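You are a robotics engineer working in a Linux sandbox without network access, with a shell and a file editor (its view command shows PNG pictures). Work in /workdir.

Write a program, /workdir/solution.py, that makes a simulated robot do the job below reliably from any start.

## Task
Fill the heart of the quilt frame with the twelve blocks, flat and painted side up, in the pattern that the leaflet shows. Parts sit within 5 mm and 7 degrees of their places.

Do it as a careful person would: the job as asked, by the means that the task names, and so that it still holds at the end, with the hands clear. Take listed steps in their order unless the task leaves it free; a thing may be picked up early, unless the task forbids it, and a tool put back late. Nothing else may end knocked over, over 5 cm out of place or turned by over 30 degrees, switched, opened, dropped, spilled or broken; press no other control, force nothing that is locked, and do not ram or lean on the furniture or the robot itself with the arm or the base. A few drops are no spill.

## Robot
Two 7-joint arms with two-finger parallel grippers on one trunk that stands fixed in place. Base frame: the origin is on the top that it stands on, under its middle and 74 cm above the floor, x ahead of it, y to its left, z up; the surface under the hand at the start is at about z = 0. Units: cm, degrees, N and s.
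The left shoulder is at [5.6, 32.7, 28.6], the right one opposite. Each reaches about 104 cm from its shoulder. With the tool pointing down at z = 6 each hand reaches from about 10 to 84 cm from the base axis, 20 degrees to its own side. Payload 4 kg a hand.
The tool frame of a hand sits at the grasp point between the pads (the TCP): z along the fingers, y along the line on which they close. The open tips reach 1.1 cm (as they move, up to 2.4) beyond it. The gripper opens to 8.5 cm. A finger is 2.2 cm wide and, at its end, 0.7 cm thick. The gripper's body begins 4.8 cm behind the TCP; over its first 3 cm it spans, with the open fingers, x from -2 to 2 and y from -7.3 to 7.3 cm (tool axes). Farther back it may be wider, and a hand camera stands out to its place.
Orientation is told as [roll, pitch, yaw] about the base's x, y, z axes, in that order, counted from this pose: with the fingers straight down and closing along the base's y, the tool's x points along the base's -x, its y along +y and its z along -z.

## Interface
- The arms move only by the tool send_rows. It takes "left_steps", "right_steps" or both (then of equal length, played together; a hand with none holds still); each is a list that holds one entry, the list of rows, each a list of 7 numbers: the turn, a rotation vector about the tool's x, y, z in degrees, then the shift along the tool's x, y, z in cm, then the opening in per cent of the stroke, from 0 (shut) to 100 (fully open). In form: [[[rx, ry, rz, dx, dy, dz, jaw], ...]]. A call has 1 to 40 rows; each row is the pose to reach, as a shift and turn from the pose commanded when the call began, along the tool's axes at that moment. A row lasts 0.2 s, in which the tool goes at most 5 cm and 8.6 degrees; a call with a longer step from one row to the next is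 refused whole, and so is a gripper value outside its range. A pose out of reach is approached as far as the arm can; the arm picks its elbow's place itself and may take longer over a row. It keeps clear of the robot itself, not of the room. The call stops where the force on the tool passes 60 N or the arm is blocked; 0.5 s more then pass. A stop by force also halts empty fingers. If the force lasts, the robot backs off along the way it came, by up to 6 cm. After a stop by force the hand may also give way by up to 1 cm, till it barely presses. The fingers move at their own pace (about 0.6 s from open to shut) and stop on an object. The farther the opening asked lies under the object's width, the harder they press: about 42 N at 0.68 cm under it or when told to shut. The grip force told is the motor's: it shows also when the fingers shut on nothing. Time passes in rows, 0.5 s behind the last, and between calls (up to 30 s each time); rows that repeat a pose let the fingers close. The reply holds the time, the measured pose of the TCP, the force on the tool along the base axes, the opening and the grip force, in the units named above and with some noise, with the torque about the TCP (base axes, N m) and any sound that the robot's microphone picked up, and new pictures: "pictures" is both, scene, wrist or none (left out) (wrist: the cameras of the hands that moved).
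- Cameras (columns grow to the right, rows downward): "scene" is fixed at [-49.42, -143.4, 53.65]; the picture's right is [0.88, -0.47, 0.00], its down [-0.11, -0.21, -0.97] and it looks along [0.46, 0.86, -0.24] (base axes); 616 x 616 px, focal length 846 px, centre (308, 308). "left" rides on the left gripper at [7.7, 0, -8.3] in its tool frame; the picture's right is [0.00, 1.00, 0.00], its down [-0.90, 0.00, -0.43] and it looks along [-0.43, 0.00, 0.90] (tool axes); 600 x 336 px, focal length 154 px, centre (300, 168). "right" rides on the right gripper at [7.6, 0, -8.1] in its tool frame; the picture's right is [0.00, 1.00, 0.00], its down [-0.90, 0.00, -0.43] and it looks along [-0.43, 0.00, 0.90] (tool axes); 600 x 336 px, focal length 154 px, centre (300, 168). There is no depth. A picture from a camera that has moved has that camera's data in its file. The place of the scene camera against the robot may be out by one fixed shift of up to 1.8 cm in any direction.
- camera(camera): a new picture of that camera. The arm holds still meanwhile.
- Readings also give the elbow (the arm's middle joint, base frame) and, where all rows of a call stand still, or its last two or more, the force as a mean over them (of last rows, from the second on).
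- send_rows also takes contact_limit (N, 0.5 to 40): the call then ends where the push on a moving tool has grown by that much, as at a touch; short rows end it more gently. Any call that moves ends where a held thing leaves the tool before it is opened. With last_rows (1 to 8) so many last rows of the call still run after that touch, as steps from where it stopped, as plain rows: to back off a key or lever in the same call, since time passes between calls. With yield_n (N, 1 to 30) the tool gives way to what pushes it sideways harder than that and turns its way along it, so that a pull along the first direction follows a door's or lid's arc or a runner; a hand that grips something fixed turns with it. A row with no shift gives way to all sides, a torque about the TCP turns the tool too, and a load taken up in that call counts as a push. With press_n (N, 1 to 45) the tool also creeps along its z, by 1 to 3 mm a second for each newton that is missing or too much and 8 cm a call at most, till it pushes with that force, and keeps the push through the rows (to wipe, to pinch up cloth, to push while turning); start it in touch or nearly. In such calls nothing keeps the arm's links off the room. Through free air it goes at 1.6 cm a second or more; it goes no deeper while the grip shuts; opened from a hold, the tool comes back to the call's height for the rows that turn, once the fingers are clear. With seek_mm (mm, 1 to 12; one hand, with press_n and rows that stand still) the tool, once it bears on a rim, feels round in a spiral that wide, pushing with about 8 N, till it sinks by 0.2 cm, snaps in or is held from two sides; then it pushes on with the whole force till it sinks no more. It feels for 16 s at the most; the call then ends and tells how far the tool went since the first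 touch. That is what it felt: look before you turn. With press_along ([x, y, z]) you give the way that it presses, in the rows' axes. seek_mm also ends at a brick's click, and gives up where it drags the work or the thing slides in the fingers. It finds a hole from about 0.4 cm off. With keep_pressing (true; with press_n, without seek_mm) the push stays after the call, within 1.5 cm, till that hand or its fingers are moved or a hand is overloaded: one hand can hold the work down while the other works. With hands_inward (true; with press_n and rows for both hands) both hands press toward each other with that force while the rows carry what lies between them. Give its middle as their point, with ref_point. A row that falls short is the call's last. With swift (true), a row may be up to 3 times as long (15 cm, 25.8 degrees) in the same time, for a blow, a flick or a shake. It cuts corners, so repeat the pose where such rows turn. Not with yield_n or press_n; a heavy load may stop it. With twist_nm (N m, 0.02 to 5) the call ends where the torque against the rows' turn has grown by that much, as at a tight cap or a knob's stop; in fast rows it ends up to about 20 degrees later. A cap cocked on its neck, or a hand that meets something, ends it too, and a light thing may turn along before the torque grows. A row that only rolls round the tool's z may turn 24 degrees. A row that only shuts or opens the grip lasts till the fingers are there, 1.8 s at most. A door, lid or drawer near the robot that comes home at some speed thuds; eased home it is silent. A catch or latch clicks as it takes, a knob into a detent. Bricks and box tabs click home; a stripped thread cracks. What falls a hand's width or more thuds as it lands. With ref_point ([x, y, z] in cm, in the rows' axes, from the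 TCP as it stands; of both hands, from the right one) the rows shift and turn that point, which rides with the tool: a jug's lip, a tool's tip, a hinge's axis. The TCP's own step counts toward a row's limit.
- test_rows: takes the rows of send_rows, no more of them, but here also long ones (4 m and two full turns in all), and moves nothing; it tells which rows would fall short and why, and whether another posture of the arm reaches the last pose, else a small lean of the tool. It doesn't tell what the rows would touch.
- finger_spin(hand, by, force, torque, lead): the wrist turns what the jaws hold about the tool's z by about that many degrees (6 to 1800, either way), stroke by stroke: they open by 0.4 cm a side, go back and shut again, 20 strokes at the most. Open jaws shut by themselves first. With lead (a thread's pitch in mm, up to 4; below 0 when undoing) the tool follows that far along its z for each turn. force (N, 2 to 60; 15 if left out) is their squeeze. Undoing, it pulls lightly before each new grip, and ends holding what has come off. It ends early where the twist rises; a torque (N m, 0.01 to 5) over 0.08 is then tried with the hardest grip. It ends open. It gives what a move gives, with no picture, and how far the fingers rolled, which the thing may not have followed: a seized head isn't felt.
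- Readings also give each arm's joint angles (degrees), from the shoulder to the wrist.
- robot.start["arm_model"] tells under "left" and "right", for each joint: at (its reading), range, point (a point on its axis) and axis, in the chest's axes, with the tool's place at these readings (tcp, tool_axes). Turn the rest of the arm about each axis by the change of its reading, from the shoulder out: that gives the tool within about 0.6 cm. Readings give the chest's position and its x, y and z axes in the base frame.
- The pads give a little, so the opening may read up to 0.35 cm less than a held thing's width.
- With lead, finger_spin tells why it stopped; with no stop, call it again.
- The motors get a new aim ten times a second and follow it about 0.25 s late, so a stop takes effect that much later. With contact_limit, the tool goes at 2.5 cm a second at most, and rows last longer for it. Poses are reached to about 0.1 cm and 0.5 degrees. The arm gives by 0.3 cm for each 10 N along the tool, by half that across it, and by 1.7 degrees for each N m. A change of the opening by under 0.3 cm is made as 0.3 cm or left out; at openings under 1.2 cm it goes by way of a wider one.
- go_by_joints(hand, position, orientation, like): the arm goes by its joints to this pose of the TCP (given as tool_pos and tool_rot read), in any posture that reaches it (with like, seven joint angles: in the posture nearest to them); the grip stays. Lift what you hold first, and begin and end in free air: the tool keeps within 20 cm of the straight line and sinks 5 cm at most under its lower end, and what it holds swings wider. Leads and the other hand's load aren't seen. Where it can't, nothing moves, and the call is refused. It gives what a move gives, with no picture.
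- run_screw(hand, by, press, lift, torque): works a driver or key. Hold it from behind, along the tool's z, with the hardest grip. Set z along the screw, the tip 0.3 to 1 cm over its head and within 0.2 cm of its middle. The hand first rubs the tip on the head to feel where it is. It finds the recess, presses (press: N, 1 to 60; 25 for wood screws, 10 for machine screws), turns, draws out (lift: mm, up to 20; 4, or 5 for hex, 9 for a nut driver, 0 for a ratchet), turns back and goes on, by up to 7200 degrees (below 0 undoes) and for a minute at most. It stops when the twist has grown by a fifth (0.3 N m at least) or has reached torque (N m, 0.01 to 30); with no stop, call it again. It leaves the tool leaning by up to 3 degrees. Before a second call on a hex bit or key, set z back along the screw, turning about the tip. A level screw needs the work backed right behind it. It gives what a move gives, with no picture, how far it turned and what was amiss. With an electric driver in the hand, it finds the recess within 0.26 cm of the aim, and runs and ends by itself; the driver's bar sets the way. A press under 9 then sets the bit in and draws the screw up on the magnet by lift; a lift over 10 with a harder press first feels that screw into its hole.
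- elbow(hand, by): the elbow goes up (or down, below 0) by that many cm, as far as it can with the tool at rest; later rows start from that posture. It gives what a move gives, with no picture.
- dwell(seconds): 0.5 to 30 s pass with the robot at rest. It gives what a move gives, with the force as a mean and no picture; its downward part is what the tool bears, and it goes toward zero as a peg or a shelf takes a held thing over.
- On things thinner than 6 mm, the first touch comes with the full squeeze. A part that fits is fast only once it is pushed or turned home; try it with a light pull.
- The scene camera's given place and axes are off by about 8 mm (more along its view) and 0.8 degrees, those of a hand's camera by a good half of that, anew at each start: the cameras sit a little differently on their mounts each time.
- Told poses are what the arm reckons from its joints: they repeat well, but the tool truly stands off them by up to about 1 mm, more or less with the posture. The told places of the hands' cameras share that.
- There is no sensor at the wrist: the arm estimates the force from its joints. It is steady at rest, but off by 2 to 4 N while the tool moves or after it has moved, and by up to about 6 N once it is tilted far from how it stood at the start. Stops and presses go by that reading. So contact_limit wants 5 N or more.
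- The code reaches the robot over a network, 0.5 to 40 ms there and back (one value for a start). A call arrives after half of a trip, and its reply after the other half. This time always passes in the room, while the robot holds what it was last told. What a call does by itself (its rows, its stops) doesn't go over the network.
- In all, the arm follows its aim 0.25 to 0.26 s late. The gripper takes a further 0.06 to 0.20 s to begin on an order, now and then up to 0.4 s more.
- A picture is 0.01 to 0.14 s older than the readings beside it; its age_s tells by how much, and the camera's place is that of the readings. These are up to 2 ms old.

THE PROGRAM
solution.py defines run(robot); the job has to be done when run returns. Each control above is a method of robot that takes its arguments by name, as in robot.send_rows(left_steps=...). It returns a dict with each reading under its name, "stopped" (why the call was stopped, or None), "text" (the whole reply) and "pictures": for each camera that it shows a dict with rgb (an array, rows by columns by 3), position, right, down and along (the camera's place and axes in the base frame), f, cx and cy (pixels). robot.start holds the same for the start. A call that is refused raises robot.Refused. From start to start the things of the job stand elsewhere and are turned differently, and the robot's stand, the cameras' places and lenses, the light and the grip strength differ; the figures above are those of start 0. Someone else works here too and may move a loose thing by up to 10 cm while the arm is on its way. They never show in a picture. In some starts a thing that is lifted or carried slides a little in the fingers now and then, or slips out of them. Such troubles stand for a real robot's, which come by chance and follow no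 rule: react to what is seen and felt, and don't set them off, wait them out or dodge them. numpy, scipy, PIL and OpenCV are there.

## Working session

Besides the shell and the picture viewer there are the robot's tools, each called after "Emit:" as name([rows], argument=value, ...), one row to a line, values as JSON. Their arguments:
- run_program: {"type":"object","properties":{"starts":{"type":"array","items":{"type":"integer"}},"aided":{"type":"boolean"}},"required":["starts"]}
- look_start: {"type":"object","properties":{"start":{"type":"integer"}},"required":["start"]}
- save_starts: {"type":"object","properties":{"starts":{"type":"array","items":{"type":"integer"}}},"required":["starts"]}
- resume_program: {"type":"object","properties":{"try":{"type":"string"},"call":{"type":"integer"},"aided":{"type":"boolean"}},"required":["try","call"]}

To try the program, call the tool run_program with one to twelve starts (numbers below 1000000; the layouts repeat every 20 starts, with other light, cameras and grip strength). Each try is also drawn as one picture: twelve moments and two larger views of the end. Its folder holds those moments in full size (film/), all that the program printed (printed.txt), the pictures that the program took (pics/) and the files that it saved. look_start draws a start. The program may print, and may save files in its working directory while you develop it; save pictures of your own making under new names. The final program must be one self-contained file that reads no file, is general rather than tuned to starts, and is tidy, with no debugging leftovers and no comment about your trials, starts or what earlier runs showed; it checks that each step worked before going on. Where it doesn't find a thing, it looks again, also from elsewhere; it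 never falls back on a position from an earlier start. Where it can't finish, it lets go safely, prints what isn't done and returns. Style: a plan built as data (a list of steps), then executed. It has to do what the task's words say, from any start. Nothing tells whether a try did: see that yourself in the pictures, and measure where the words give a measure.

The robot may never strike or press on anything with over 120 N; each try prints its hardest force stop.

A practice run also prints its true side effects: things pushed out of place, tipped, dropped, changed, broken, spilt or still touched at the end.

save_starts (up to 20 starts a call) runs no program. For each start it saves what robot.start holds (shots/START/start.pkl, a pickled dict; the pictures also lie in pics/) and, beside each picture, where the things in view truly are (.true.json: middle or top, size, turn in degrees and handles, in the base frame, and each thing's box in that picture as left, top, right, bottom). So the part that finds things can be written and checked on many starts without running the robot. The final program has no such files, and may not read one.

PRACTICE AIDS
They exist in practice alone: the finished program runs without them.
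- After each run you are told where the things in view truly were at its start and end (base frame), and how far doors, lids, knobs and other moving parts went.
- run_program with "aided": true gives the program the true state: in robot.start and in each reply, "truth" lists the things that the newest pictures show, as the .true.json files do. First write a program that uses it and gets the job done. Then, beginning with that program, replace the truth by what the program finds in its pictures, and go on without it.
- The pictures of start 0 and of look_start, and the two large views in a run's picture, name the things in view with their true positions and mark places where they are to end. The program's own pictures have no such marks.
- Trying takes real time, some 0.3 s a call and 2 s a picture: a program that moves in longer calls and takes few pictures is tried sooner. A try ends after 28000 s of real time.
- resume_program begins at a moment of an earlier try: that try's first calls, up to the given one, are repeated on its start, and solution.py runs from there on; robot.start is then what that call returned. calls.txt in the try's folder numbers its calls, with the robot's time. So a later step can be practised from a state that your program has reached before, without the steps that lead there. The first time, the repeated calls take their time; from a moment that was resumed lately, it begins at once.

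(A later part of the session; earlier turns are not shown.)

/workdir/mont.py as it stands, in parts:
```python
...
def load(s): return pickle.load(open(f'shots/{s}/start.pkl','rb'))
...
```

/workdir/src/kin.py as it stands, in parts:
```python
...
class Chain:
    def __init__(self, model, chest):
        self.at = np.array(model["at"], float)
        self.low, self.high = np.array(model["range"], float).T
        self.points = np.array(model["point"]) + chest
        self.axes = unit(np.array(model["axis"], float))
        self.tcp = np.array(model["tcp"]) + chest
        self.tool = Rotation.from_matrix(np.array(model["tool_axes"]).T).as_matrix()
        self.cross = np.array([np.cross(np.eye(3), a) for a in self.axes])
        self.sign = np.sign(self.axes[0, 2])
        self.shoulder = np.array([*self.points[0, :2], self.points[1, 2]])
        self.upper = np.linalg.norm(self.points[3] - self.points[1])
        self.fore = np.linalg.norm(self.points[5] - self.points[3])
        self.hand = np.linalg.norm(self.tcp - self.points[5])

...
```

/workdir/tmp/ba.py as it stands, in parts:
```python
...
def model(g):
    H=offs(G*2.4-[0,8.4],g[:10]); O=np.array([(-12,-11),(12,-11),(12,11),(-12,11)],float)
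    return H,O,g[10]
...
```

```bash
cd /workdir && cat > tmp/lay.py <<'E'
import json,pickle,numpy as np
def things(s):
    out={}
    for c in ('scene','left','right'):
        for t in json.load(open(f'shots/{s}/pics/000_{c}.true.json'))['things']:
            out[(t['name'],tuple(t['centre']))]=t
    return list(out.values())
if __name__=='__main__':
  for s in range(20):
    th=things(s); st=pickle.load(open(f'shots/{s}/start.pkl','rb'))
    print(s,len(th),'L',st['left_tool_pos'],st['left_joint angles'],'R',st['right_tool_pos'],st['right_joint angles'])
    print('   ',' '.join(f"{''.join(w[0] for w in t['name'].split()[:3])}({t['centre'][0]:.0f},{t['centre'][1]:.0f},{t['yaw']:.0f})" for t in th))
E
python3 tmp/lay.py; python3 tmp/room2.py
```

```text
0 14 L [42.18, 34.34, 33.96] [-129.5, -44.5, -69.5, 91.4, -42.4, 103.0, -124.5] R [53.51, -9.37, 27.48] [9.4, 35.4, -32.4, 68.3, 18.4, 81.1, 140.4]
    qf(37,3,-88) plw(40,-16,13) plw(34,23,159) tws(52,37,41) tws(26,-19,-70) rsw(37,-24,-27) rsw(30,35,-95) pss(55,-27,-117) pss(33,45,167) rsb(16,27,93) wsb(18,-34,-64) wsb(20,36,-176) rsb(40,-39,79) l(63,6,-90)
1 14 L [34.76, 30.1, 27.61] [-102.3, -28.2, -75.2, 111.3, -27.9, 77.9, -144.7] R [37.44, -3.54, 32.33] [40.6, 16.9, -3.2, 83.3, 1.0, 79.8, 136.1]
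    qf(40,3,92) plw(37,-15,17) plw(44,26,6) tws(34,36,3) tws(18,-37,-10) rsw(37,-32,-86) rsw(25,26,-157) pss(24,-16,84) pss(51,35,167) rsb(9,24,176) wsb(30,-24,-135) wsb(58,39,-79) rsb(43,-23,-157) l(63,4,-91)
2 14 L [22.97, 29.82, 25.4] [-80.4, -36.7, -45.5, 128.6, -25.6, 80.0, -134.1] R [37.49, 2.91, 27.81] [47.5, 24.4, -1.7, 80.6, 0.7, 74.9, 130.8]
    qf(25,2,79) plw(42,-25,90) plw(42,24,144) tws(46,42,-112) tws(16,-37,92) rsw(33,-34,171) rsw(26,25,76) pss(32,-19,24) pss(56,34,22) rsb(17,35,112) wsb(49,-19,29) wsb(25,35,-98) rsb(33,-28,-65) l(62,8,-89)
3 14 L [33.5, 31.5, 29.69] [-112.8, -44.9, -58.9, 110.3, -37.5, 95.5, -120.9] R [37.53, 2.93, 34.54] [48.2, 23.0, -0.7, 70.4, 0.3, 86.6, 131.2]
    qf(35,6,-100) plw(41,-18,75) plw(41,24,176) tws(42,41,22) tws(27,-16,176) rsw(50,-26,-41) rsw(26,29,-125) pss(22,-31,-16) pss(40,32,-93) rsb(15,21,47) wsb(40,-34,74) wsb(17,43,-111) rsb(21,-23,-34) l(62,2,-92)
4 14 L [36.92, 27.39, 31.74] [-105.9, -36.7, -70.0, 101.9, -34.2, 91.9, -141.1] R [45.67, -5.59, 26.08] [21.5, 27.3, -20.6, 81.3, 9.7, 73.1, 137.2]
    qf(39,7,-90) plw(34,-31,104) plw(39,25,3) tws(52,34,175) tws(16,-5,-157) rsw(20,-25,-24) rsw(47,44,91) pss(56,-22,120) pss(25,35,78) rsb(15,25,42) wsb(33,-12,-36) wsb(37,41,141) rsb(51,-32,113) l(63,6,-90)
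5 16 L [43.86, 46.32, 35.32] [24.0, 16.8, 59.5, 85.6, -14.5, 85.7, -144.5] R [37.61, 0.32, 33.16] [45.5, 20.5, -1.3, 76.6, 0.5, 82.9, 133.2]
    qf(28,30,-92) plw(37,8,-85) plw(32,49,-174) tws(34,61,96) tws(22,9,-176) rsw(38,-8,12) rsw(5,65,-124) pss(25,-4,-106) pss(43,58,-158) rsb(18,55,-97) wsb(43,0,-81) wsb(24,64,-146) rsb(26,-14,-101) l(57,29,-93) waf(35,-20,8) bah(24,-21,-15)
6 14 L [22.43, 30.29, 27.16] [-80.1, -37.4, -41.8, 126.4, -23.9, 83.7, -132.7] R [37.64, 0.76, 32.16] [46.8, 21.0, 0.3, 77.7, -0.2, 81.2, 133.4]
    qf(33,10,-86) plw(34,-16,161) plw(44,28,-11) tws(48,38,-75) tws(52,-24,-118) rsw(33,-33,98) rsw(21,28,-91) pss(39,-31,-109) pss(26,43,68) rsb(33,32,-166) wsb(20,-16,179) wsb(37,42,167) rsb(44,-13,-175) l(63,6,-90)
7 16 L [16.74, 66.24, 35.6] [-46.6, 4.9, 28.6, 92.9, -2.4, 82.9, -104.7] R [37.64, 1.4, 32.68] [48.0, 21.6, 1.1, 75.8, -0.4, 82.5, 133.1]
    qf(16,56,-177) plw(54,12,-100) plw(43,57,173) tws(60,79,5) tws(41,13,71) rsw(31,3,-87) rsw(45,41,88) pss(25,25,-11) pss(17,74,50) rsb(34,67,7) wsb(32,23,-85) wsb(32,75,-5) rsb(39,30,104) waf(40,-5,8) bah(29,-6,-15) was(36,-14,0)
8 13 L [36.39, 50.77, 35.7] [-6.7, 5.2, 26.6, 92.3, -2.3, 83.1, -146.5] R [37.17, 5.69, 27.72] [51.4, 27.1, 0.6, 76.5, -0.3, 76.5, 129.3]
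    qf(31,14,-98) plw(34,-22,-90) plw(42,32,179) tws(49,52,142) tws(26,-6,-55) rsw(45,-18,-153) rsw(33,42,160) pss(24,-26,-13) pss(18,33,74) rsb(55,35,161) wsb(39,-11,48) wsb(44,42,139) l(61,8,-92)
9 14 L [30.37, 34.49, 29.18] [-90.3, -21.3, -60.8, 114.8, -19.1, 76.7, -144.1] R [37.6, -1.5, 33.87] [44.0, 18.6, -1.1, 78.1, 0.4, 83.3, 134.9]
    qf(38,4,-88) plw(10,-16,50) plw(35,21,-176) tws(30,40,-77) tws(27,-16,-142) rsw(57,-23,-66) rsw(18,31,-136) pss(26,-30,143) pss(59,39,120) rsb(30,29,58) wsb(41,-15,175) wsb(46,34,177) rsb(47,-29,-20) l(61,8,-89)
10 14 L [28.05, 36.4, 26.41] [-102.0, -29.5, -58.2, 121.4, -25.4, 76.6, -126.1] R [37.58, 1.89, 35.55] [48.1, 21.8, 0.6, 70.3, -0.2, 87.8, 132.5]
    qf(20,10,-87) plw(36,-32,166) plw(2,50,-16) tws(36,47,-117) tws(13,-7,170) rsw(29,-18,106) rsw(2,23,-21) pss(14,-16,120) pss(27,43,-11) rsb(21,27,-86) wsb(7,-22,121) wsb(30,35,160) rsb(46,-20,38) l(44,6,-90)
11 14 L [29.67, 35.13, 34.45] [-94.7, -26.8, -53.5, 107.2, -21.3, 89.5, -135.5] R [37.49, 3.27, 33.15] [52.4, 23.4, 5.6, 72.4, -2.2, 84.4, 133.0]
    qf(36,5,-89) plw(39,-18,89) plw(32,26,157) tws(45,42,-138) tws(18,-7,-164) rsw(53,-25,-92) rsw(28,40,-85) pss(32,-25,97) pss(47,29,-142) rsb(19,28,96) wsb(32,-38,139) wsb(17,40,-109) rsb(29,-18,-96) l(63,6,-90)
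12 14 L [33.04, 31.93, 25.24] [-116.4, -50.0, -60.1, 117.3, -41.7, 92.5, -113.8] R [37.56, 2.23, 33.44] [48.8, 22.3, 1.3, 73.4, -0.5, 84.3, 132.5]
    qf(34,7,-86) plw(42,-20,9) plw(42,23,-179) tws(34,38,90) tws(27,-18,21) rsw(33,-27,170) rsw(56,47,17) pss(46,-36,-11) pss(61,35,51) rsb(12,19,137) wsb(18,-31,-81) wsb(25,28,162) rsb(49,-29,-103) l(61,2,-90)
13 14 L [33.57, 31.41, 33.53] [-74.9, -9.8, -65.1, 104.1, -9.0, 80.1, -168.3] R [37.51, -3.44, 28.67] [38.7, 18.3, -6.0, 88.4, 2.0, 73.4, 135.1]
    qf(36,3,-84) plw(55,-19,-9) plw(42,21,179) tws(17,42,2) tws(14,-12,0) rsw(37,-23,91) rsw(26,28,169) pss(21,-35,-59) pss(32,42,-114) rsb(29,21,-3) wsb(32,-33,-105) wsb(39,29,-60) rsb(44,-17,77) l(62,8,-89)
14 16 L [43.29, 61.58, 30.11] [-22.5, 23.1, 23.2, 79.7, -9.1, 78.9, -134.3] R [37.53, 2.45, 29.92] [50.7, 23.2, 3.8, 78.4, -1.6, 78.4, 133.1]
    qf(36,35,-83) plw(18,10,18) plw(33,55,178) tws(34,68,112) tws(17,27,-167) rsw(43,3,43) rsw(12,65,-51) pss(32,0,-87) pss(46,72,93) rsb(54,66,148) wsb(29,14,117) wsb(22,66,-41) rsb(40,17,66) waf(40,-15,8) bah(29,-16,-15) was(36,-24,0)
15 14 L [42.08, 46.48, 26.64] [16.8, 15.8, 48.1, 100.6, -12.6, 69.1, -145.2] R [37.49, 2.51, 30.43] [47.8, 23.2, -0.6, 77.5, 0.2, 79.2, 131.6]
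    qf(34,14,-107) plw(14,-19,123) plw(43,33,178) tws(43,48,-14) tws(38,-8,-158) rsw(38,-19,44) rsw(15,35,142) pss(19,-7,-85) pss(31,47,-173) rsb(29,54,158) wsb(51,-12,158) wsb(38,41,110) rsb(31,-17,-106) l(62,16,-90)
16 14 L [42.12, 34.36, 29.43] [-129.0, -46.4, -72.5, 98.2, -44.1, 96.6, -122.9] R [37.63, 0.39, 34.43] [47.2, 20.3, 1.2, 74.5, -0.4, 85.2, 134.0]
    qf(37,5,-83) plw(47,-21,92) plw(42,36,-95) tws(61,41,-20) tws(17,-27,86) rsw(38,-26,171) rsw(34,40,34) pss(18,-15,135) pss(16,20,-80) rsb(26,22,88) wsb(20,-38,-113) wsb(22,36,173) rsb(54,-26,166) l(62,7,-88)
17 13 L [48.48, 50.73, 27.19] [10.2, 27.7, 51.6, 86.2, -22.0, 76.7, -136.7] R [37.25, 5.35, 30.38] [50.6, 26.0, -0.1, 73.3, 0.0, 80.6, 129.3]
    qf(33,20,-81) plw(33,-9,-177) plw(35,59,-150) tws(40,44,-77) tws(42,-19,145) rsw(21,-20,108) rsw(26,48,-98) pss(14,12,117) rsb(59,50,57) wsb(48,-6,79) wsb(16,42,-133) rsb(29,-20,23) l(58,20,-90)
18 14 L [36.82, 40.01, 34.32] [-131.3, -39.5, -65.6, 97.7, -35.9, 99.0, -114.7] R [37.35, 4.33, 28.71] [52.1, 25.4, 3.6, 77.3, -1.6, 77.3, 131.5]
    qf(37,5,-99) plw(43,-16,28) plw(42,23,-180) tws(48,42,-10) tws(28,-12,-169) rsw(63,-24,135) rsw(37,43,-112) pss(43,-31,0) pss(30,27,-85) rsb(22,28,-19) wsb(28,-39,32) wsb(42,31,-156) rsb(18,-10,-170) l(62,4,-88)
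19 14 L [35.18, 41.38, 35.73] [-133.3, -39.4, -62.1, 97.1, -35.0, 101.6, -110.2] R [37.51, 2.78, 34.82] [47.9, 22.7, -0.8, 70.3, 0.3, 86.9, 131.4]
    qf(32,10,-83) plw(40,-23,-93) plw(34,48,-19) tws(38,33,93) tws(12,-3,-158) rsw(7,-21,120) rsw(3,24,-22) pss(19,-26,-116) pss(28,34,-55) rsb(44,28,15) wsb(17,-19,14) wsb(44,41,-165) rsb(24,-10,-27) l(58,10,-90)
0 85.0 100.0 max block y 45.0 [[63.2, 5.5, 13.3]]
1 75.4 48.8 max block y 38.9 [[62.9, 3.7, 13.3]]
2 68.6 44.0 max block y 42.1 [[61.6, 7.9, 13.3]]
3 73.8 49.6 max block y 42.7 [[61.7, 1.8, 13.3]]
4 73.4 49.2 max block y 44.2 [[63.2, 5.5, 13.3]]
5 69.0 73.6 max block y 65.4 [[56.6, 28.7, 13.3]]
6 74.2 48.4 max block y 42.6 [[63.2, 5.5, 13.3]]
7 74.2 10.4 max block y 79.3 []
8 85.0 100.0 max block y 51.6 [[61.2, 7.7, 13.3]]
9 73.8 49.2 max block y 39.9 [[61.2, 8.3, 13.3]]
10 62.6 53.2 max block y 49.9 [[44.3, 6.5, 13.3]]
11 73.8 48.8 max block y 42.0 [[63.0, 5.7, 13.3]]
12 74.6 49.6 max block y 47.1 [[61.3, 1.9, 13.3]]
13 73.4 49.2 max block y 42.5 [[61.7, 7.7, 13.3]]
14 75.0 79.2 max block y 72.1 []
15 85.0 100.0 max block y 53.9 [[62.5, 16.5, 13.3]]
16 74.2 49.2 max block y 41.1 [[61.9, 6.9, 13.3]]
17 68.6 61.6 max block y 59.1 [[58.2, 20.5, 13.3]]
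18 74.2 48.8 max block y 42.7 [[61.6, 4.1, 13.3]]
19 69.0 54.4 max block y 48.4 [[58.2, 10.5, 13.3]]
```

View /workdir/tmp/a.png

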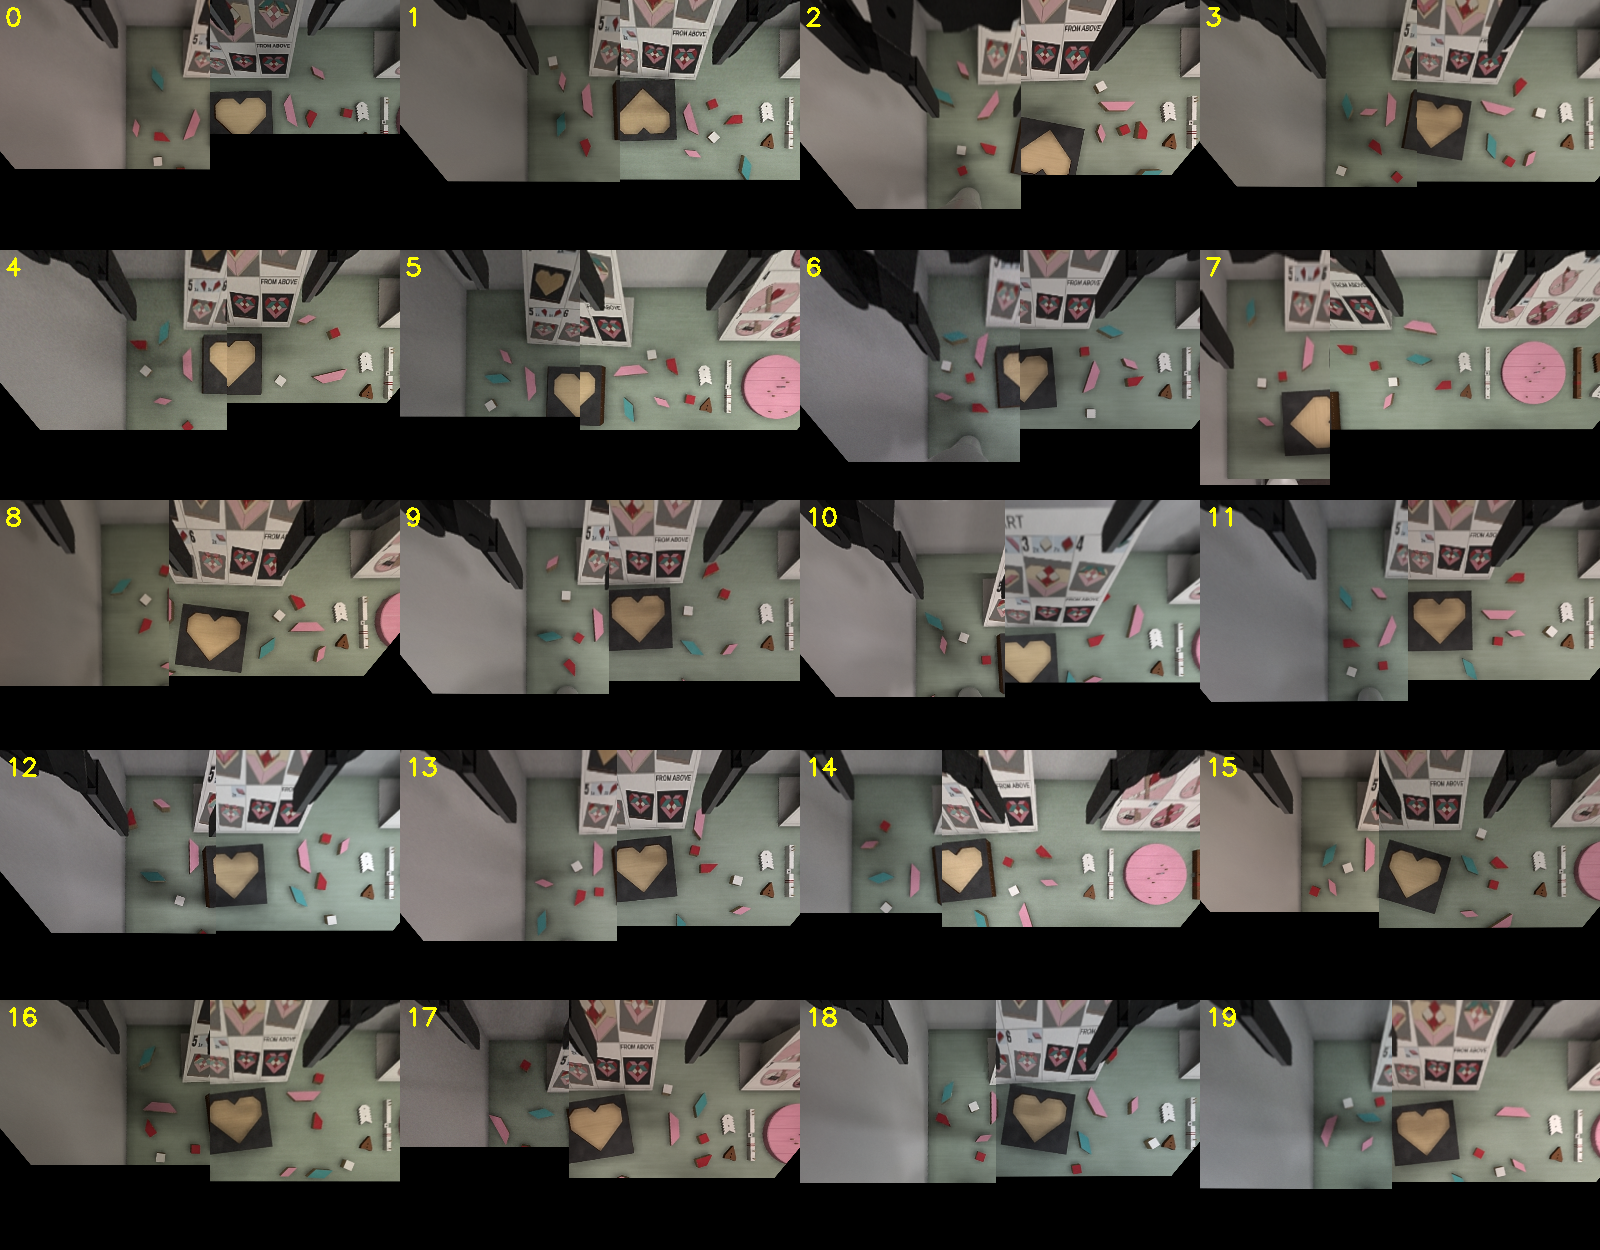

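```bash
mkdir -p /workdir/src && cd /workdir && cat > src/a_base.py <<'E'
import heapq
import itertools
from dataclasses import dataclass, field

import cv2
import numpy as np
from scipy.ndimage import map_coordinates
from scipy.optimize import linprog
from scipy.spatial.distance import cdist
from scipy.spatial.transform import Rotation

# ---------------------------------------------------------------- geometry (cm, degrees, 4 x 4 poses)

DOWN = np.diag([-1.0, 1.0, -1.0, 1.0])


class Trouble(Exception):
    """A step did not work; the message says what was seen or felt."""


def unit(vectors):
    return vectors / np.linalg.norm(vectors, axis=-1, keepdims=True)


def pose(x=0.0, y=0.0, z=0.0, roll=0.0, pitch=0.0, yaw=0.0):
    result = np.eye(4)
    result[:3, :3] = Rotation.from_euler("xyz", [roll, pitch, yaw], degrees=True).as_matrix()
    result[:3, 3] = x, y, z
    return result


def numbers(place):
    """The inverse of pose: x, y, z, roll, pitch, yaw."""
    return np.r_[place[:3, 3], Rotation.from_matrix(place[:3, :3]).as_euler("xyz", degrees=True)]


def between(first, second):
    """The second pose in the axes of the first."""
    return np.linalg.solve(first, second)


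def carried(place, points):
    return points @ place[:3, :3].T + place[:3, 3]


def raised(points, z):
    return np.concatenate([points, np.full((*np.shape(points)[:-1], 1), z)], -1)


def normals_of(outline):
    """The outward normals of the sides of an anticlockwise outline."""
    return unit(np.roll(outline, -1, 0) - outline) @ [[0, -1], [1, 0]]


def grown(outline, by):
    normals = normals_of(outline)
    before = np.roll(normals, 1, 0)
    return outline + by * (normals + before) / (1 + (normals * before).sum(1, keepdims=True))
E
cat > src/d_arm.py <<'E'


# ---------------------------------------------------------------- the arm's shape and what it has to keep clear of

FINGERTIP = 2.35    # beyond the TCP, at the openings used here
# Balls that cover an arm: (from joint, to joint, share of the way, shift along the first joint's axis, radius).
LINK_BALLS = np.array(
    [(1, 3, 0.0, s, 5.0) for s in (-2.3, 2.3)] + [(1, 3, t, 0, r) for t, r in ((.2, 5.8), (.35, 5.2), (.5, 4.9), (.65, 5.2), (.8, 5.8))]
    + [(3, 5, 0.0, s, 5.0) for s in (-2.3, 2.3)] + [(3, 5, t, 0, r) for t, r in ((.25, 5.5), (.45, 4.7), (.63, 4.1), (.8, 4.4))]
    + [(5, 6, 0.0, s, 4.1) for s in (-1.8, 1.8)])
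# Balls that cover a hand, its camera and its half-open fingers: tool x, y, z and radius.
HAND_BALLS = np.array(
    [(0, 0, -26, 4.5), (0, 0, -22, 4.1), (0, 0, -18, 4.1), (0, 0, -14.5, 4.1), (0, 0, -11, 4.1), (-4, 0, -10, 2.3)]
    + [(x, side * y, z, r) for side in (-1, 1) for x, y, z, r in (
        (8.2, 1.0, -9.7, 2.4), (5.5, 3.0, -15.1, 2.4), (0, 4.2, -7.0, 2.4), (0, 4.4, -3.5, 2.3))]
    + [(x, side * y, z, r) for side in (-1, 1) for x, y, z, r in ((0, 3.2, -0.6, 1.4), (0, 2.5, 1.3, 1.1))])
FINGER_BALLS = 4


def twists(matrices):
    """The z, y, z Euler angles of rotation matrices, with the middle one positive."""
    m = matrices
    return np.stack([np.arctan2(m[:, 1, 2], m[:, 0, 2]), np.arccos(np.clip(m[:, 2, 2], -1, 1)),
                     np.arctan2(m[:, 2, 1], -m[:, 2, 0])], 1)


class Chain:
    """The kinematics of one arm, for many postures at once."""

    def __init__(self, model, chest):
        self.at = np.array(model["at"], float)
        self.low, self.high = np.array(model["range"], float).T
        self.points = np.array(model["point"]) + chest
        self.axes = unit(np.array(model["axis"], float))
        self.cross = np.array([np.cross(np.eye(3), axis) for axis in self.axes])
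        self.tool = pose(*(np.array(model["tcp"]) + chest))
        self.tool[:3, :3] = Rotation.from_matrix(np.array(model["tool_axes"]).T).as_matrix()
        upright, points, axes = (part[0] for part in self.forward(np.zeros(7)))
        self.upright = upright[:3, :3]
        self.signs = np.sign(axes[:, 1] + axes[:, 2])
        self.shoulder = np.r_[points[0, :2], points[1, 2]]
        self.upper, self.fore, self.hand = np.diff([*points[[1, 3, 5], 2], upright[2, 3]])
        self.column = np.array([(*self.shoulder[:2], z, 5.2) for z in np.linspace(1, self.shoulder[2] - 5, 6)])

    def forward(self, joints):
        """Tool poses, and a point on each joint's axis with that axis."""
        angle = np.radians(np.atleast_2d(joints) - self.at)[:, :, None, None]
        turns = np.eye(3) + np.sin(angle) * self.cross + (1 - np.cos(angle)) * (self.cross @ self.cross)
        moved = np.tile(np.eye(4), (len(angle), 1, 1))
        points, axes = [], []
        for i in range(7):
            points.append(moved[:, :3, :3] @ self.points[i] + moved[:, :3, 3])
            axes.append(moved[:, :3, :3] @ self.axes[i])
            moved[:, :3, :3] = moved[:, :3, :3] @ turns[:, i]
            moved[:, :3, 3] = points[-1] - moved[:, :3, :3] @ self.points[i]
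        return moved @ self.tool, np.stack(points, 1), np.stack(axes, 1)

    def follow(self, joints, goals):
        """The nearest postures that reach the goals, as rows would find them, and which of them do."""
        joints = np.array(joints, float, ndmin=2)
        for _ in range(5):
            tools, points, axes = self.forward(joints)
            miss = np.c_[goals[..., :3, 3] - tools[:, :3, 3],
                         15 * np.cross(tools[:, :3, :3], goals[..., :3, :3], axis=-2).sum(2)]
            rates = np.concatenate([np.cross(axes, tools[:, None, :3, 3] - points), 30 * axes], 2)
            step = rates @ np.linalg.solve(rates.transpose(0, 2, 1) @ rates + 0.05 * np.eye(6), miss[:, :, None])
            joints += np.clip(np.degrees(step[:, :, 0]), -20, 20)
        return joints, np.linalg.norm(miss, axis=1) < 0.05

    def postures(self, goals, swivels=range(-90, 91, 15)):
        """Postures for each goal, with the elbow swung to either side: the goals' indices and the joints."""
        goals = np.reshape(goals, (-1, 4, 4))
        wrist = goals[:, :3, 3] - self.hand * goals[:, :3, 2] - self.shoulder
        cosine = ((wrist ** 2).sum(1) - self.upper ** 2 - self.fore ** 2) / (2 * self.upper * self.fore)
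        which = np.repeat(np.flatnonzero(abs(cosine) < 0.97), len(swivels))
        swivel = np.radians(np.resize(swivels, len(which)))[:, None]
        bend, ahead = np.arccos(cosine[which])[:, None], unit(wrist[which])
        aside = unit(np.cross([0, 0, 1], ahead))
        hinge = np.cos(swivel) * aside + np.sin(swivel) * np.cross(ahead, aside)
        rise = np.arctan2(self.fore * np.sin(bend), self.upper + self.fore * np.cos(bend))
        links = [np.cos(a) * ahead + np.sin(a) * np.cross(ahead, hinge) for a in (rise, rise - bend)]
        upper, fore = (np.stack([np.cross(hinge, link), hinge, link], 2) for link in links)
        angles = np.degrees(np.c_[twists(upper), bend, twists(fore.transpose(0, 2, 1) @ goals[which, :3, :3] @ self.upright.T)])
        angles = np.r_[angles, angles * [1, -1, 1, 1, 1, 1, 1] + [180, 0, 180, 0, 0, 0, 0]]
        which, joints = np.tile(which, 2), (angles * self.signs + 180) % 360 - 180
        keep = self.slack(joints) > 0
        joints, reached = self.follow(joints[keep], goals[which[keep]])
        reached &= self.slack(joints) > 3
        return which[keep][reached], joints[reached]

    def slack(self, joints):
        """How far the postures are from the nearest joint limit."""
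        return np.minimum(joints - self.low, self.high - joints).min(-1)

    def balls(self, joints):
        """The centres of the balls that cover the arm in each posture, and their radii."""
        tools, points, axes = self.forward(joints)
        first, second = LINK_BALLS[:, :2].T.astype(int)
        share, shift = LINK_BALLS[:, 2:3], LINK_BALLS[:, 3:4]
        links = points[:, first] * (1 - share) + points[:, second] * share + axes[:, first] * shift
        hand = HAND_BALLS[:, :3] @ tools[:, :3, :3].transpose(0, 2, 1) + tools[:, None, :3, 3]
        return np.concatenate([links, hand], 1), np.r_[LINK_BALLS[:, 4], HAND_BALLS[:, 3]]
E
cat > tmp/t1.py <<'E'
exec(open('src/a_base.py').read()); exec(open('src/d_arm.py').read())
import pickle,time
np.set_printoptions(precision=2,suppress=True,linewidth=170)
tiles=[]
for s in (0,2,10):
    st=pickle.load(open(f'shots/{s}/start.pkl','rb'))
    p=st['pictures']['scene']; im=cv2.resize(p['rgb'][:,:,::-1],None,fx=2,fy=2,interpolation=cv2.INTER_CUBIC)
    def proj(X):
        d=X-p['position']; z=d@p['along']; return 2*np.stack([p['cx']+p['f']*(d@p['right'])/z,p['cy']+p['f']*(d@p['down'])/z],-1),2*p['f']/z
    for side in ('left','right'):
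        K=Chain(st['arm_model'][side],np.array(st['chest position']))
        q=np.array(st[side+'_joint angles']); T=K.forward(q)[0]
        if s==0:
            print(K.signs,K.upper,K.fore,K.hand,K.shoulder); t=time.time(); w,J=K.postures(T); print(time.time()-t); print(J[::3])
        c,r=K.balls(q); c=np.r_[c[0],K.column[:,:3]]; r=np.r_[r,K.column[:,3]]
        uv,k=proj(c); m=np.zeros(im.shape[:2],np.uint8)
        for u,rr in zip(uv,r*k): cv2.circle(m,tuple(np.round(u).astype(int)),int(rr),1,-1)
        cv2.drawContours(im,cv2.findContours(m,cv2.RETR_LIST,cv2.CHAIN_APPROX_NONE)[0],-1,(0,255,255),1)
    for z in range(0,70,10):
        for x in (0,-5,-10,-15): cv2.circle(im,tuple(proj(np.array([x,0,z]))[0].astype(int)),2,(0,0,255),-1)
    tiles.append(im[:900,100:1050])
cv2.imwrite('tmp/a.png',np.hstack(tiles[:2]))
E
python3 tmp/t1.py
```

```text
[-1.  1.  1.  1.  1.  1.  1.] 42.07780654350183 31.436966269993164 30.950055569822723 [ 6.   33.   28.57]
0.001688241958618164
[[ -47.21   56.82 -119.19   91.47   52.84  113.28  119.09]
 [ -58.73   31.53  -91.4    91.25   31.71   89.66  146.98]
 [  48.31    9.83   60.61   94.25   -8.55   80.85 -166.61]
 [  58.42   37.72  107.41   94.47  -36.01   96.77 -131.72]
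 [ 123.4   -48.91   66.68   94.29   45.79  104.44  127.71]
 [ 114.03  -20.62   96.2    94.46   20.81   83.59  160.27]
 [-125.23  -29.43  -86.49   91.31  -29.32   90.41 -140.98]]
[ 1.  1. -1.  1. -1.  1. -1.] 42.076123916032735 31.440192131625537 30.9500552026324 [  6.   -33.    28.57]
0.0014736652374267578
[[  61.     63.5   106.61   70.86  -68.54  112.7  -161.75]
 [  39.79   32.51   24.38   69.85  -12.96   80.14  163.43]
 [   3.73   38.6   -45.42   68.02   26.67   83.39  134.66]
 [  -5.22   58.62  -91.48   67.59   61.13  102.6   114.02]
 [-121.69  -56.51  -87.29   67.69  -59.28  104.11 -165.82]
 [-169.34  -33.05  155.85   69.94   13.2    79.52  146.39]]
```

View /workdir/tmp/a.png

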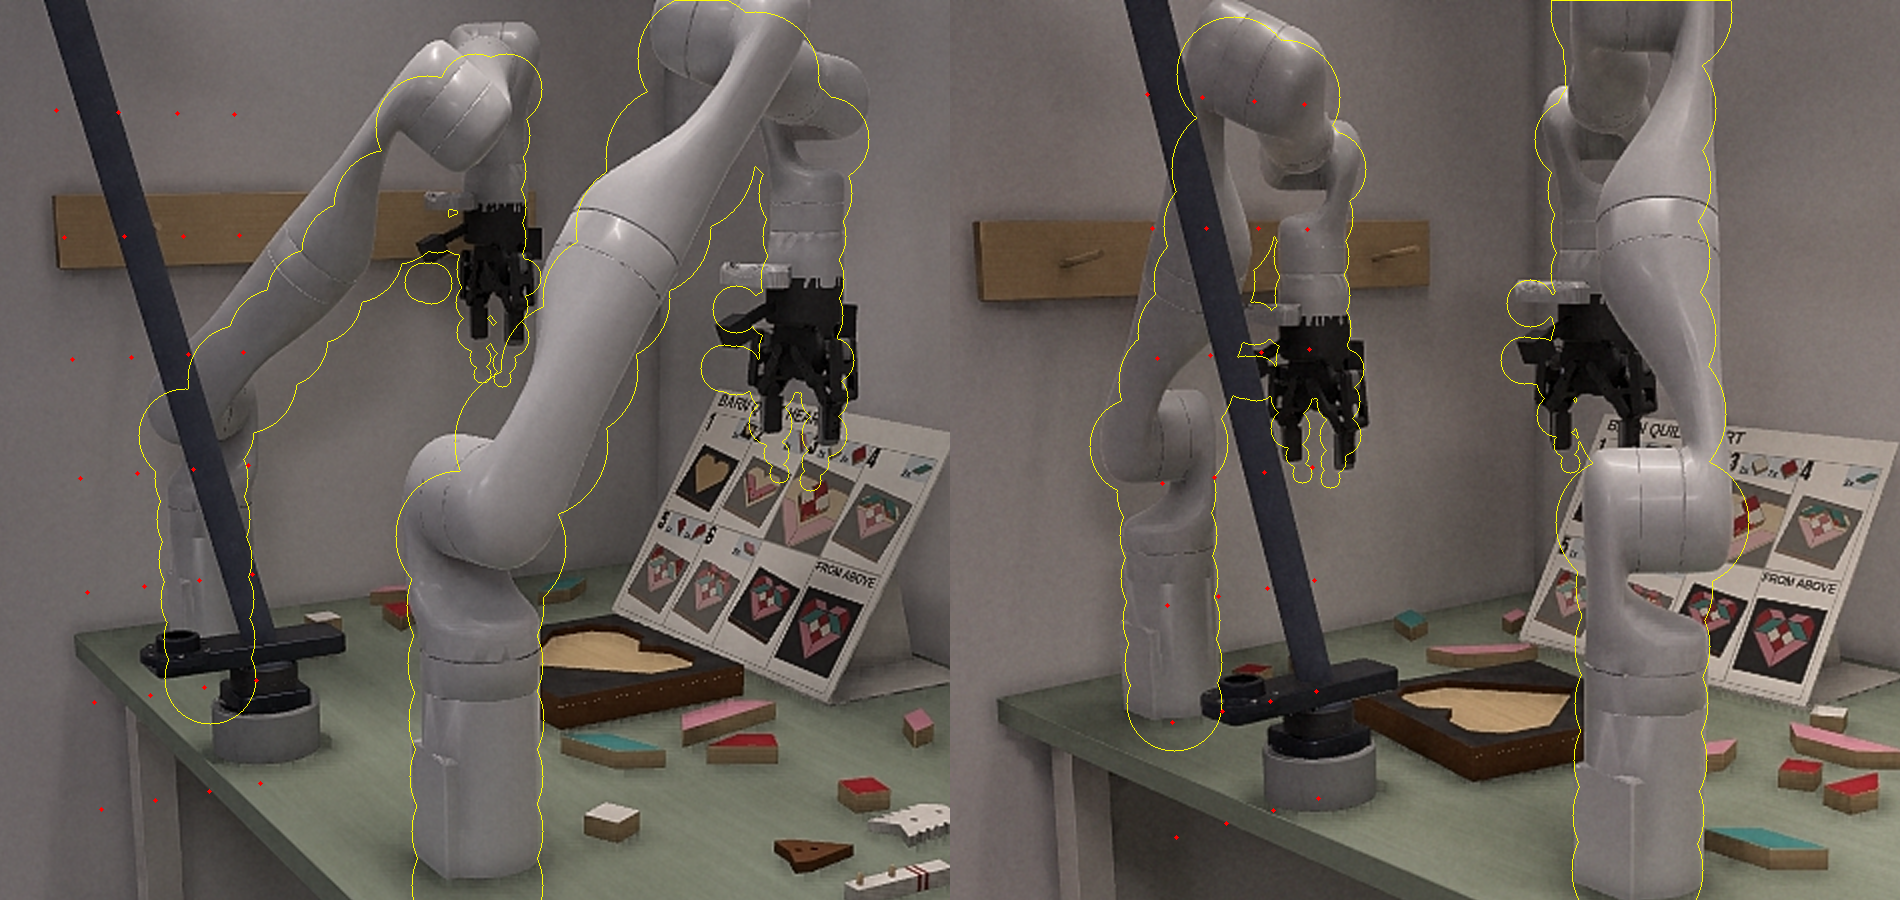

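```bash
cd /workdir && cat > tmp/exp_head.py <<'E'
import pickle
class Rig:
    def __init__(s,robot):
        s.robot=robot; s.r=robot.start; s.log=[robot.start]
        s.K={k:Chain(robot.start['arm_model'][k],np.array(robot.start['chest position'])) for k in ('left','right')}
        s.jaw={'left':100.,'right':100.}
    def tool(s,k): return pose(*s.r[k+'_tool_pos'],*s.r[k+'_tool_rot'])@DOWN
    def show(s,k,w): r=s.r; print(w,k,r[k+'_tool_pos'],r[k+'_tool_rot'],r[k+'_wrist_force'],r[k+'_gripper_width'],np.round(r[k+'_joint angles']),(r['stopped'] or '')[:70])
    def go(s,k,T,sw=range(-45,46,15)):
        q0=np.array(s.r[k+'_joint angles']); _,J=s.K[k].postures(T,sw)
        if not len(J): print('no posture'); return
        q=J[np.argmin(np.linalg.norm(J-q0,axis=1)-np.minimum(s.K[k].slack(J),20)*3)]; n=numbers(T@DOWN)
        try: s.r=s.robot.go_by_joints(hand=k,position=n[:3].tolist(),orientation=n[3:].tolist(),like=q.tolist())
        except s.robot.Refused as e: print('refused',e)
        s.show(k,'go')
    def rows(s,k,T,step=4,jaw=None,hold=0,**kw):
        if jaw is not None: s.jaw[k]=float(jaw)
        d=between(s.tool(k),T); rv=Rotation.from_matrix(d[:3,:3]).as_rotvec(degrees=True)
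        n=int(max(np.linalg.norm(d[:3,3])/step,np.linalg.norm(rv)/8))+1
        rows=[[*(rv*i/n).tolist(),*(d[:3,3]*i/n).tolist(),s.jaw[k]] for i in range(1,n+1)]; rows+=[rows[-1]]*hold
        s.r=s.robot.send_rows(**{k+'_steps':[rows]},**kw); s.show(k,'rows')
    def pic(s,k): s.log.append(s.robot.camera(camera=k))
    def save(s): pickle.dump(s.log,open('log.pkl','wb'))
E
cat > tmp/exp.py <<'E'
def run(robot):
    g=Rig(robot); L='left'
    g.rows('right',pose(37,-25,30)@DOWN)
    g.rows(L,g.tool(L),jaw=54,hold=3)
    g.rows(L,pose(35,55,25)@DOWN)
    for p,yaw in (((34,35,14),0),((36,37,14),-90),((38,35,14),-180),((36,33,14),-270)):
        g.go(L,pose(*p,yaw=yaw)@DOWN); g.pic(L)
    g.go(L,pose(40,50,25,yaw=-180)@DOWN)
    g.go(L,pose(40,50,25,yaw=-90)@DOWN)
    def side(x,y,z,tilt,yaw): return pose(x,y,z,yaw=yaw)@pose(pitch=tilt)@DOWN
    for a in ((40,55,40,60,-90),(50,58,40,70,-90),(55,60,42,70,-70),(32,62,42,70,-120),(30,62,42,60,-60),(20,62,42,50,-60)):
        g.go(L,side(*a)); g.pic(L)
    g.go(L,side(35,68,30,80,-80))
    g.rows(L,side(35,74,30,80,-80),jaw=0,hold=3)
    g.rows(L,side(35,83,30,80,-80),step=.3,contact_limit=7); T=g.tool(L); print('tip',carried(T,np.array([0,0,2.39])))
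    g.rows(L,side(35,70,30,80,-80))
    g.rows(L,side(33,73,46,80,-80)); g.pic(L)
    g.rows(L,side(33,82,46,80,-80),step=.3,contact_limit=7); T=g.tool(L); print('tip',carried(T,np.array([0,0,2.39])))
    g.rows(L,side(33,60,46,80,-80))
    g.save()
E
cat src/a_base.py src/d_arm.py tmp/exp_head.py tmp/exp.py > solution.py
```

```text
(no output)
```

Emit:
run_program(starts=[14])

```text
start 14: the program ran to its end; ended at 63 s after 33 calls; force stops 0; side effects: none; picture: runs/006_start14/film.png
truly, at the start (base frame, cm): quilt frame middle [36.1, 34.8, 1.8], turned -83.0 degrees; pink long wedge block middle [17.7, 9.6, 0.9], turned 18.0 degrees; pink long wedge block middle [32.7, 54.6, 0.9], turned 178.0 degrees; teal wide slant block middle [33.7, 67.6, 0.9], turned 112.0 degrees; teal wide slant block middle [16.9, 26.8, 0.9], turned -167.0 degrees; red short wedge block middle [43.4, 2.7, 0.9], turned 43.0 degrees; red short wedge block middle [11.7, 65.1, 0.9], turned -51.0 degrees; pink slim slant block middle [32.1, 0.5, 0.9], turned -87.0 degrees; pink slim slant block middle [46.3, 72.1, 0.9], turned 93.0 degrees; red square block middle [53.5, 66.2, 0.9], turned 148.0 degrees; white square block middle [28.9, 14.2, 0.9], turned 117.0 degrees; white square block middle [22.2, 65.6, 0.9], turned -41.0 degrees; red square block middle [40.2, 16.7, 0.9], turned 66.0 degrees; white arrow feather middle [40.0, -15.1, 0.5], turned 8.0 degrees; brown arrow head middle [28.9, -16.3, 0.5], turned -15.0 degrees; white arrow shaft middle [35.8, -24.0, 1.2], turned 0.0 degrees
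truly, at the end (base frame, cm): quilt frame middle [36.1, 34.8, 1.8], turned -83.0 degrees; pink long wedge block middle [17.7, 9.6, 0.9], turned 18.0 degrees; pink long wedge block middle [32.7, 54.6, 0.9], turned 178.0 degrees; teal wide slant block middle [33.7, 67.6, 0.9], turned 112.0 degrees; teal wide slant block middle [16.9, 26.8, 0.9], turned -167.0 degrees; red short wedge block middle [43.4, 2.7, 0.9], turned 43.0 degrees; red short wedge block middle [11.7, 65.1, 0.9], turned -51.0 degrees; pink slim slant block middle [32.1, 0.5, 0.9], turned -87.0 degrees; pink slim slant block middle [46.3, 72.1, 0.9], turned 93.0 degrees; red square block middle [53.5, 66.2, 0.9], turned 148.0 degrees; white square block middle [28.9, 14.2, 0.9], turned 117.0 degrees; red square block middle [40.2, 16.7, 0.9], turned 66.0 degrees; white arrow shaft middle [35.8, -24.0, 1.2], turned 0.0 degrees; white arrow feather middle [40.0, -15.1, 0.5], turned 8.0 degrees; brown arrow head middle [28.9, -16.3, 0.5], turned -15.0 degrees; round sign middle [35.8, -41.5, 2.1], turned -90.0 degrees
] [0.1, -0.1, 0.0] [0.7, -0.6, 0.8] 4.64 [ -18.   11.   24.  106.   -5.   64. -137.] 
go left [34.01, 34.98, 13.96] [0.1, 0.1, -0.2] [-1.0, -0.2, 1.1] 4.64 [  37.   15.   50.  131.  -18.   40. -154.] 
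go left [36.0, 37.0, 14.0] [-0.2, 0.0, -90.1] [-1.0, -1.6, 2.2] 4.64 [ 27.  17.  43. 128. -18.  42. -62.] 
go left [38.05, 34.99, 14.0] [-0.1, 0.1, -179.9] [-1.5, -1.3, 0.0] 4.64 [ -2.  16.   2. 124.  -1.  40.   4.] 
go left [36.03, 33.04, 14.01] [0.1, 0.2, 89.8] [-0.7, -1.2, -0.5] 4.64 [-36.  20. -44. 126.  20.  42.  68.] 
go left [40.02, 50.03, 25.05] [0.0, 0.1, -180.0] [0.2, -1.7, -1.0] 4.64 [-59.  18. -42. 101.  13.  66.  13.] 
go left [39.99, 49.99, 24.95] [0.2, -0.1, -90.2] [-1.6, -0.9, 1.6] 4.64 [-58.  18. -41. 102.  12.  65. -76.] 
go left [39.97, 54.99, 40.01] [0.3, 59.9, -89.6] [-0.9, -2.4, 1.8] 4.64 [ -34.   15.  -51.  108.   66.   94. -124.] 
go left [50.1, 57.98, 39.99] [0.5, 69.9, -89.4] [-2.4, -3.5, 1.4] 4.64 [ -14.   27.  -28.   96.   78.   95. -124.] 
go left [54.99, 59.98, 41.99] [0.4, 70.0, -69.8] [-1.3, -2.7, 0.7] 4.64 [  10.   43.   22.   62.   53.   96. -105.] 
go left [32.04, 62.0, 41.98] [-0.7, 69.8, -120.6] [-0.1, -3.7, 3.1] 4.64 [  10.  -24.   17.  141.   92.   53. -110.] 
go left [30.01, 62.0, 42.04] [-0.3, 60.0, -60.3] [-0.8, -1.4, 0.7] 4.64 [  -6.   12.    4.  101.   54.   95. -120.] 
go left [19.95, 62.01, 41.99] [0.1, 50.2, -59.8] [0.1, -1.6, 2.7] 4.64 [ -11.   -4.    7.  110.   49.   89. -110.] 
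go left [35.02, 68.01, 29.98] [-0.4, 80.1, -80.3] [-1.5, -1.8, 1.5] 4.64 [  -7.   32.    2.  125.   84.   80. -156.] 
rows left [34.96, 73.99, 30.02] [-0.6, 80.1, -80.8] [-0.8, -3.5, 1.8] 0.0 [ -14.   33.    6.  123.   92.   74. -155.] 
rows left [34.95, 77.43, 30.02] [1.4, 79.8, -78.7] [-1.2, -4.8, 2.8] 0.0 [ -18.   33.    6.  120.   96.   72. -154.] stopped in row 14 (left hand): the force on the tool changed by as muc
tip [34.54648862 79.74738208 29.59689381]
rows left [34.99, 70.03, 30.01] [-0.6, 80.1, -80.8] [0.1, -0.8, 2.2] 0.0 [ -10.   32.    3.  124.   88.   79. -156.] 
rows left [33.15, 73.03, 45.93] [-1.1, 80.0, -80.6] [-1.6, -3.3, 0.4] 0.0 [ -13.   12.    5.  114.   85.   78. -124.] 
rows left [33.15, 75.65, 45.9] [-1.2, 80.0, -80.7] [-0.3, -5.1, 3.0] 0.0 [ -16.   13.    7.  113.   87.   74. -124.] stopped in row 11 (left hand): the force on the tool changed by as muc
tip [32.72032356 77.96415488 45.48507188]
rows left [32.77, 60.05, 46.03] [0.7, 80.0, -79.5] [-0.7, -2.3, 0.5] 0.0 [   2.   10.   -4.  117.   73.   96. -129.]
```

```bash
cd /workdir && python3 -c "
import pickle,cv2,numpy as np
log=pickle.load(open('runs/006_start14/log.pkl','rb'))
ims=[cv2.convertScaleAbs(r['pictures']['left']['rgb'][:,:,::-1],alpha=1.5) for r in log[3:12]]
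for i,im in enumerate(ims): cv2.putText(im,str(i+3),(5,25),0,.8,(0,255,255),2)
cv2.imwrite('tmp/a.png',np.vstack([np.hstack(ims[i:i+3]) for i in (0,3,6)]))"
```

```text
(no output)
```

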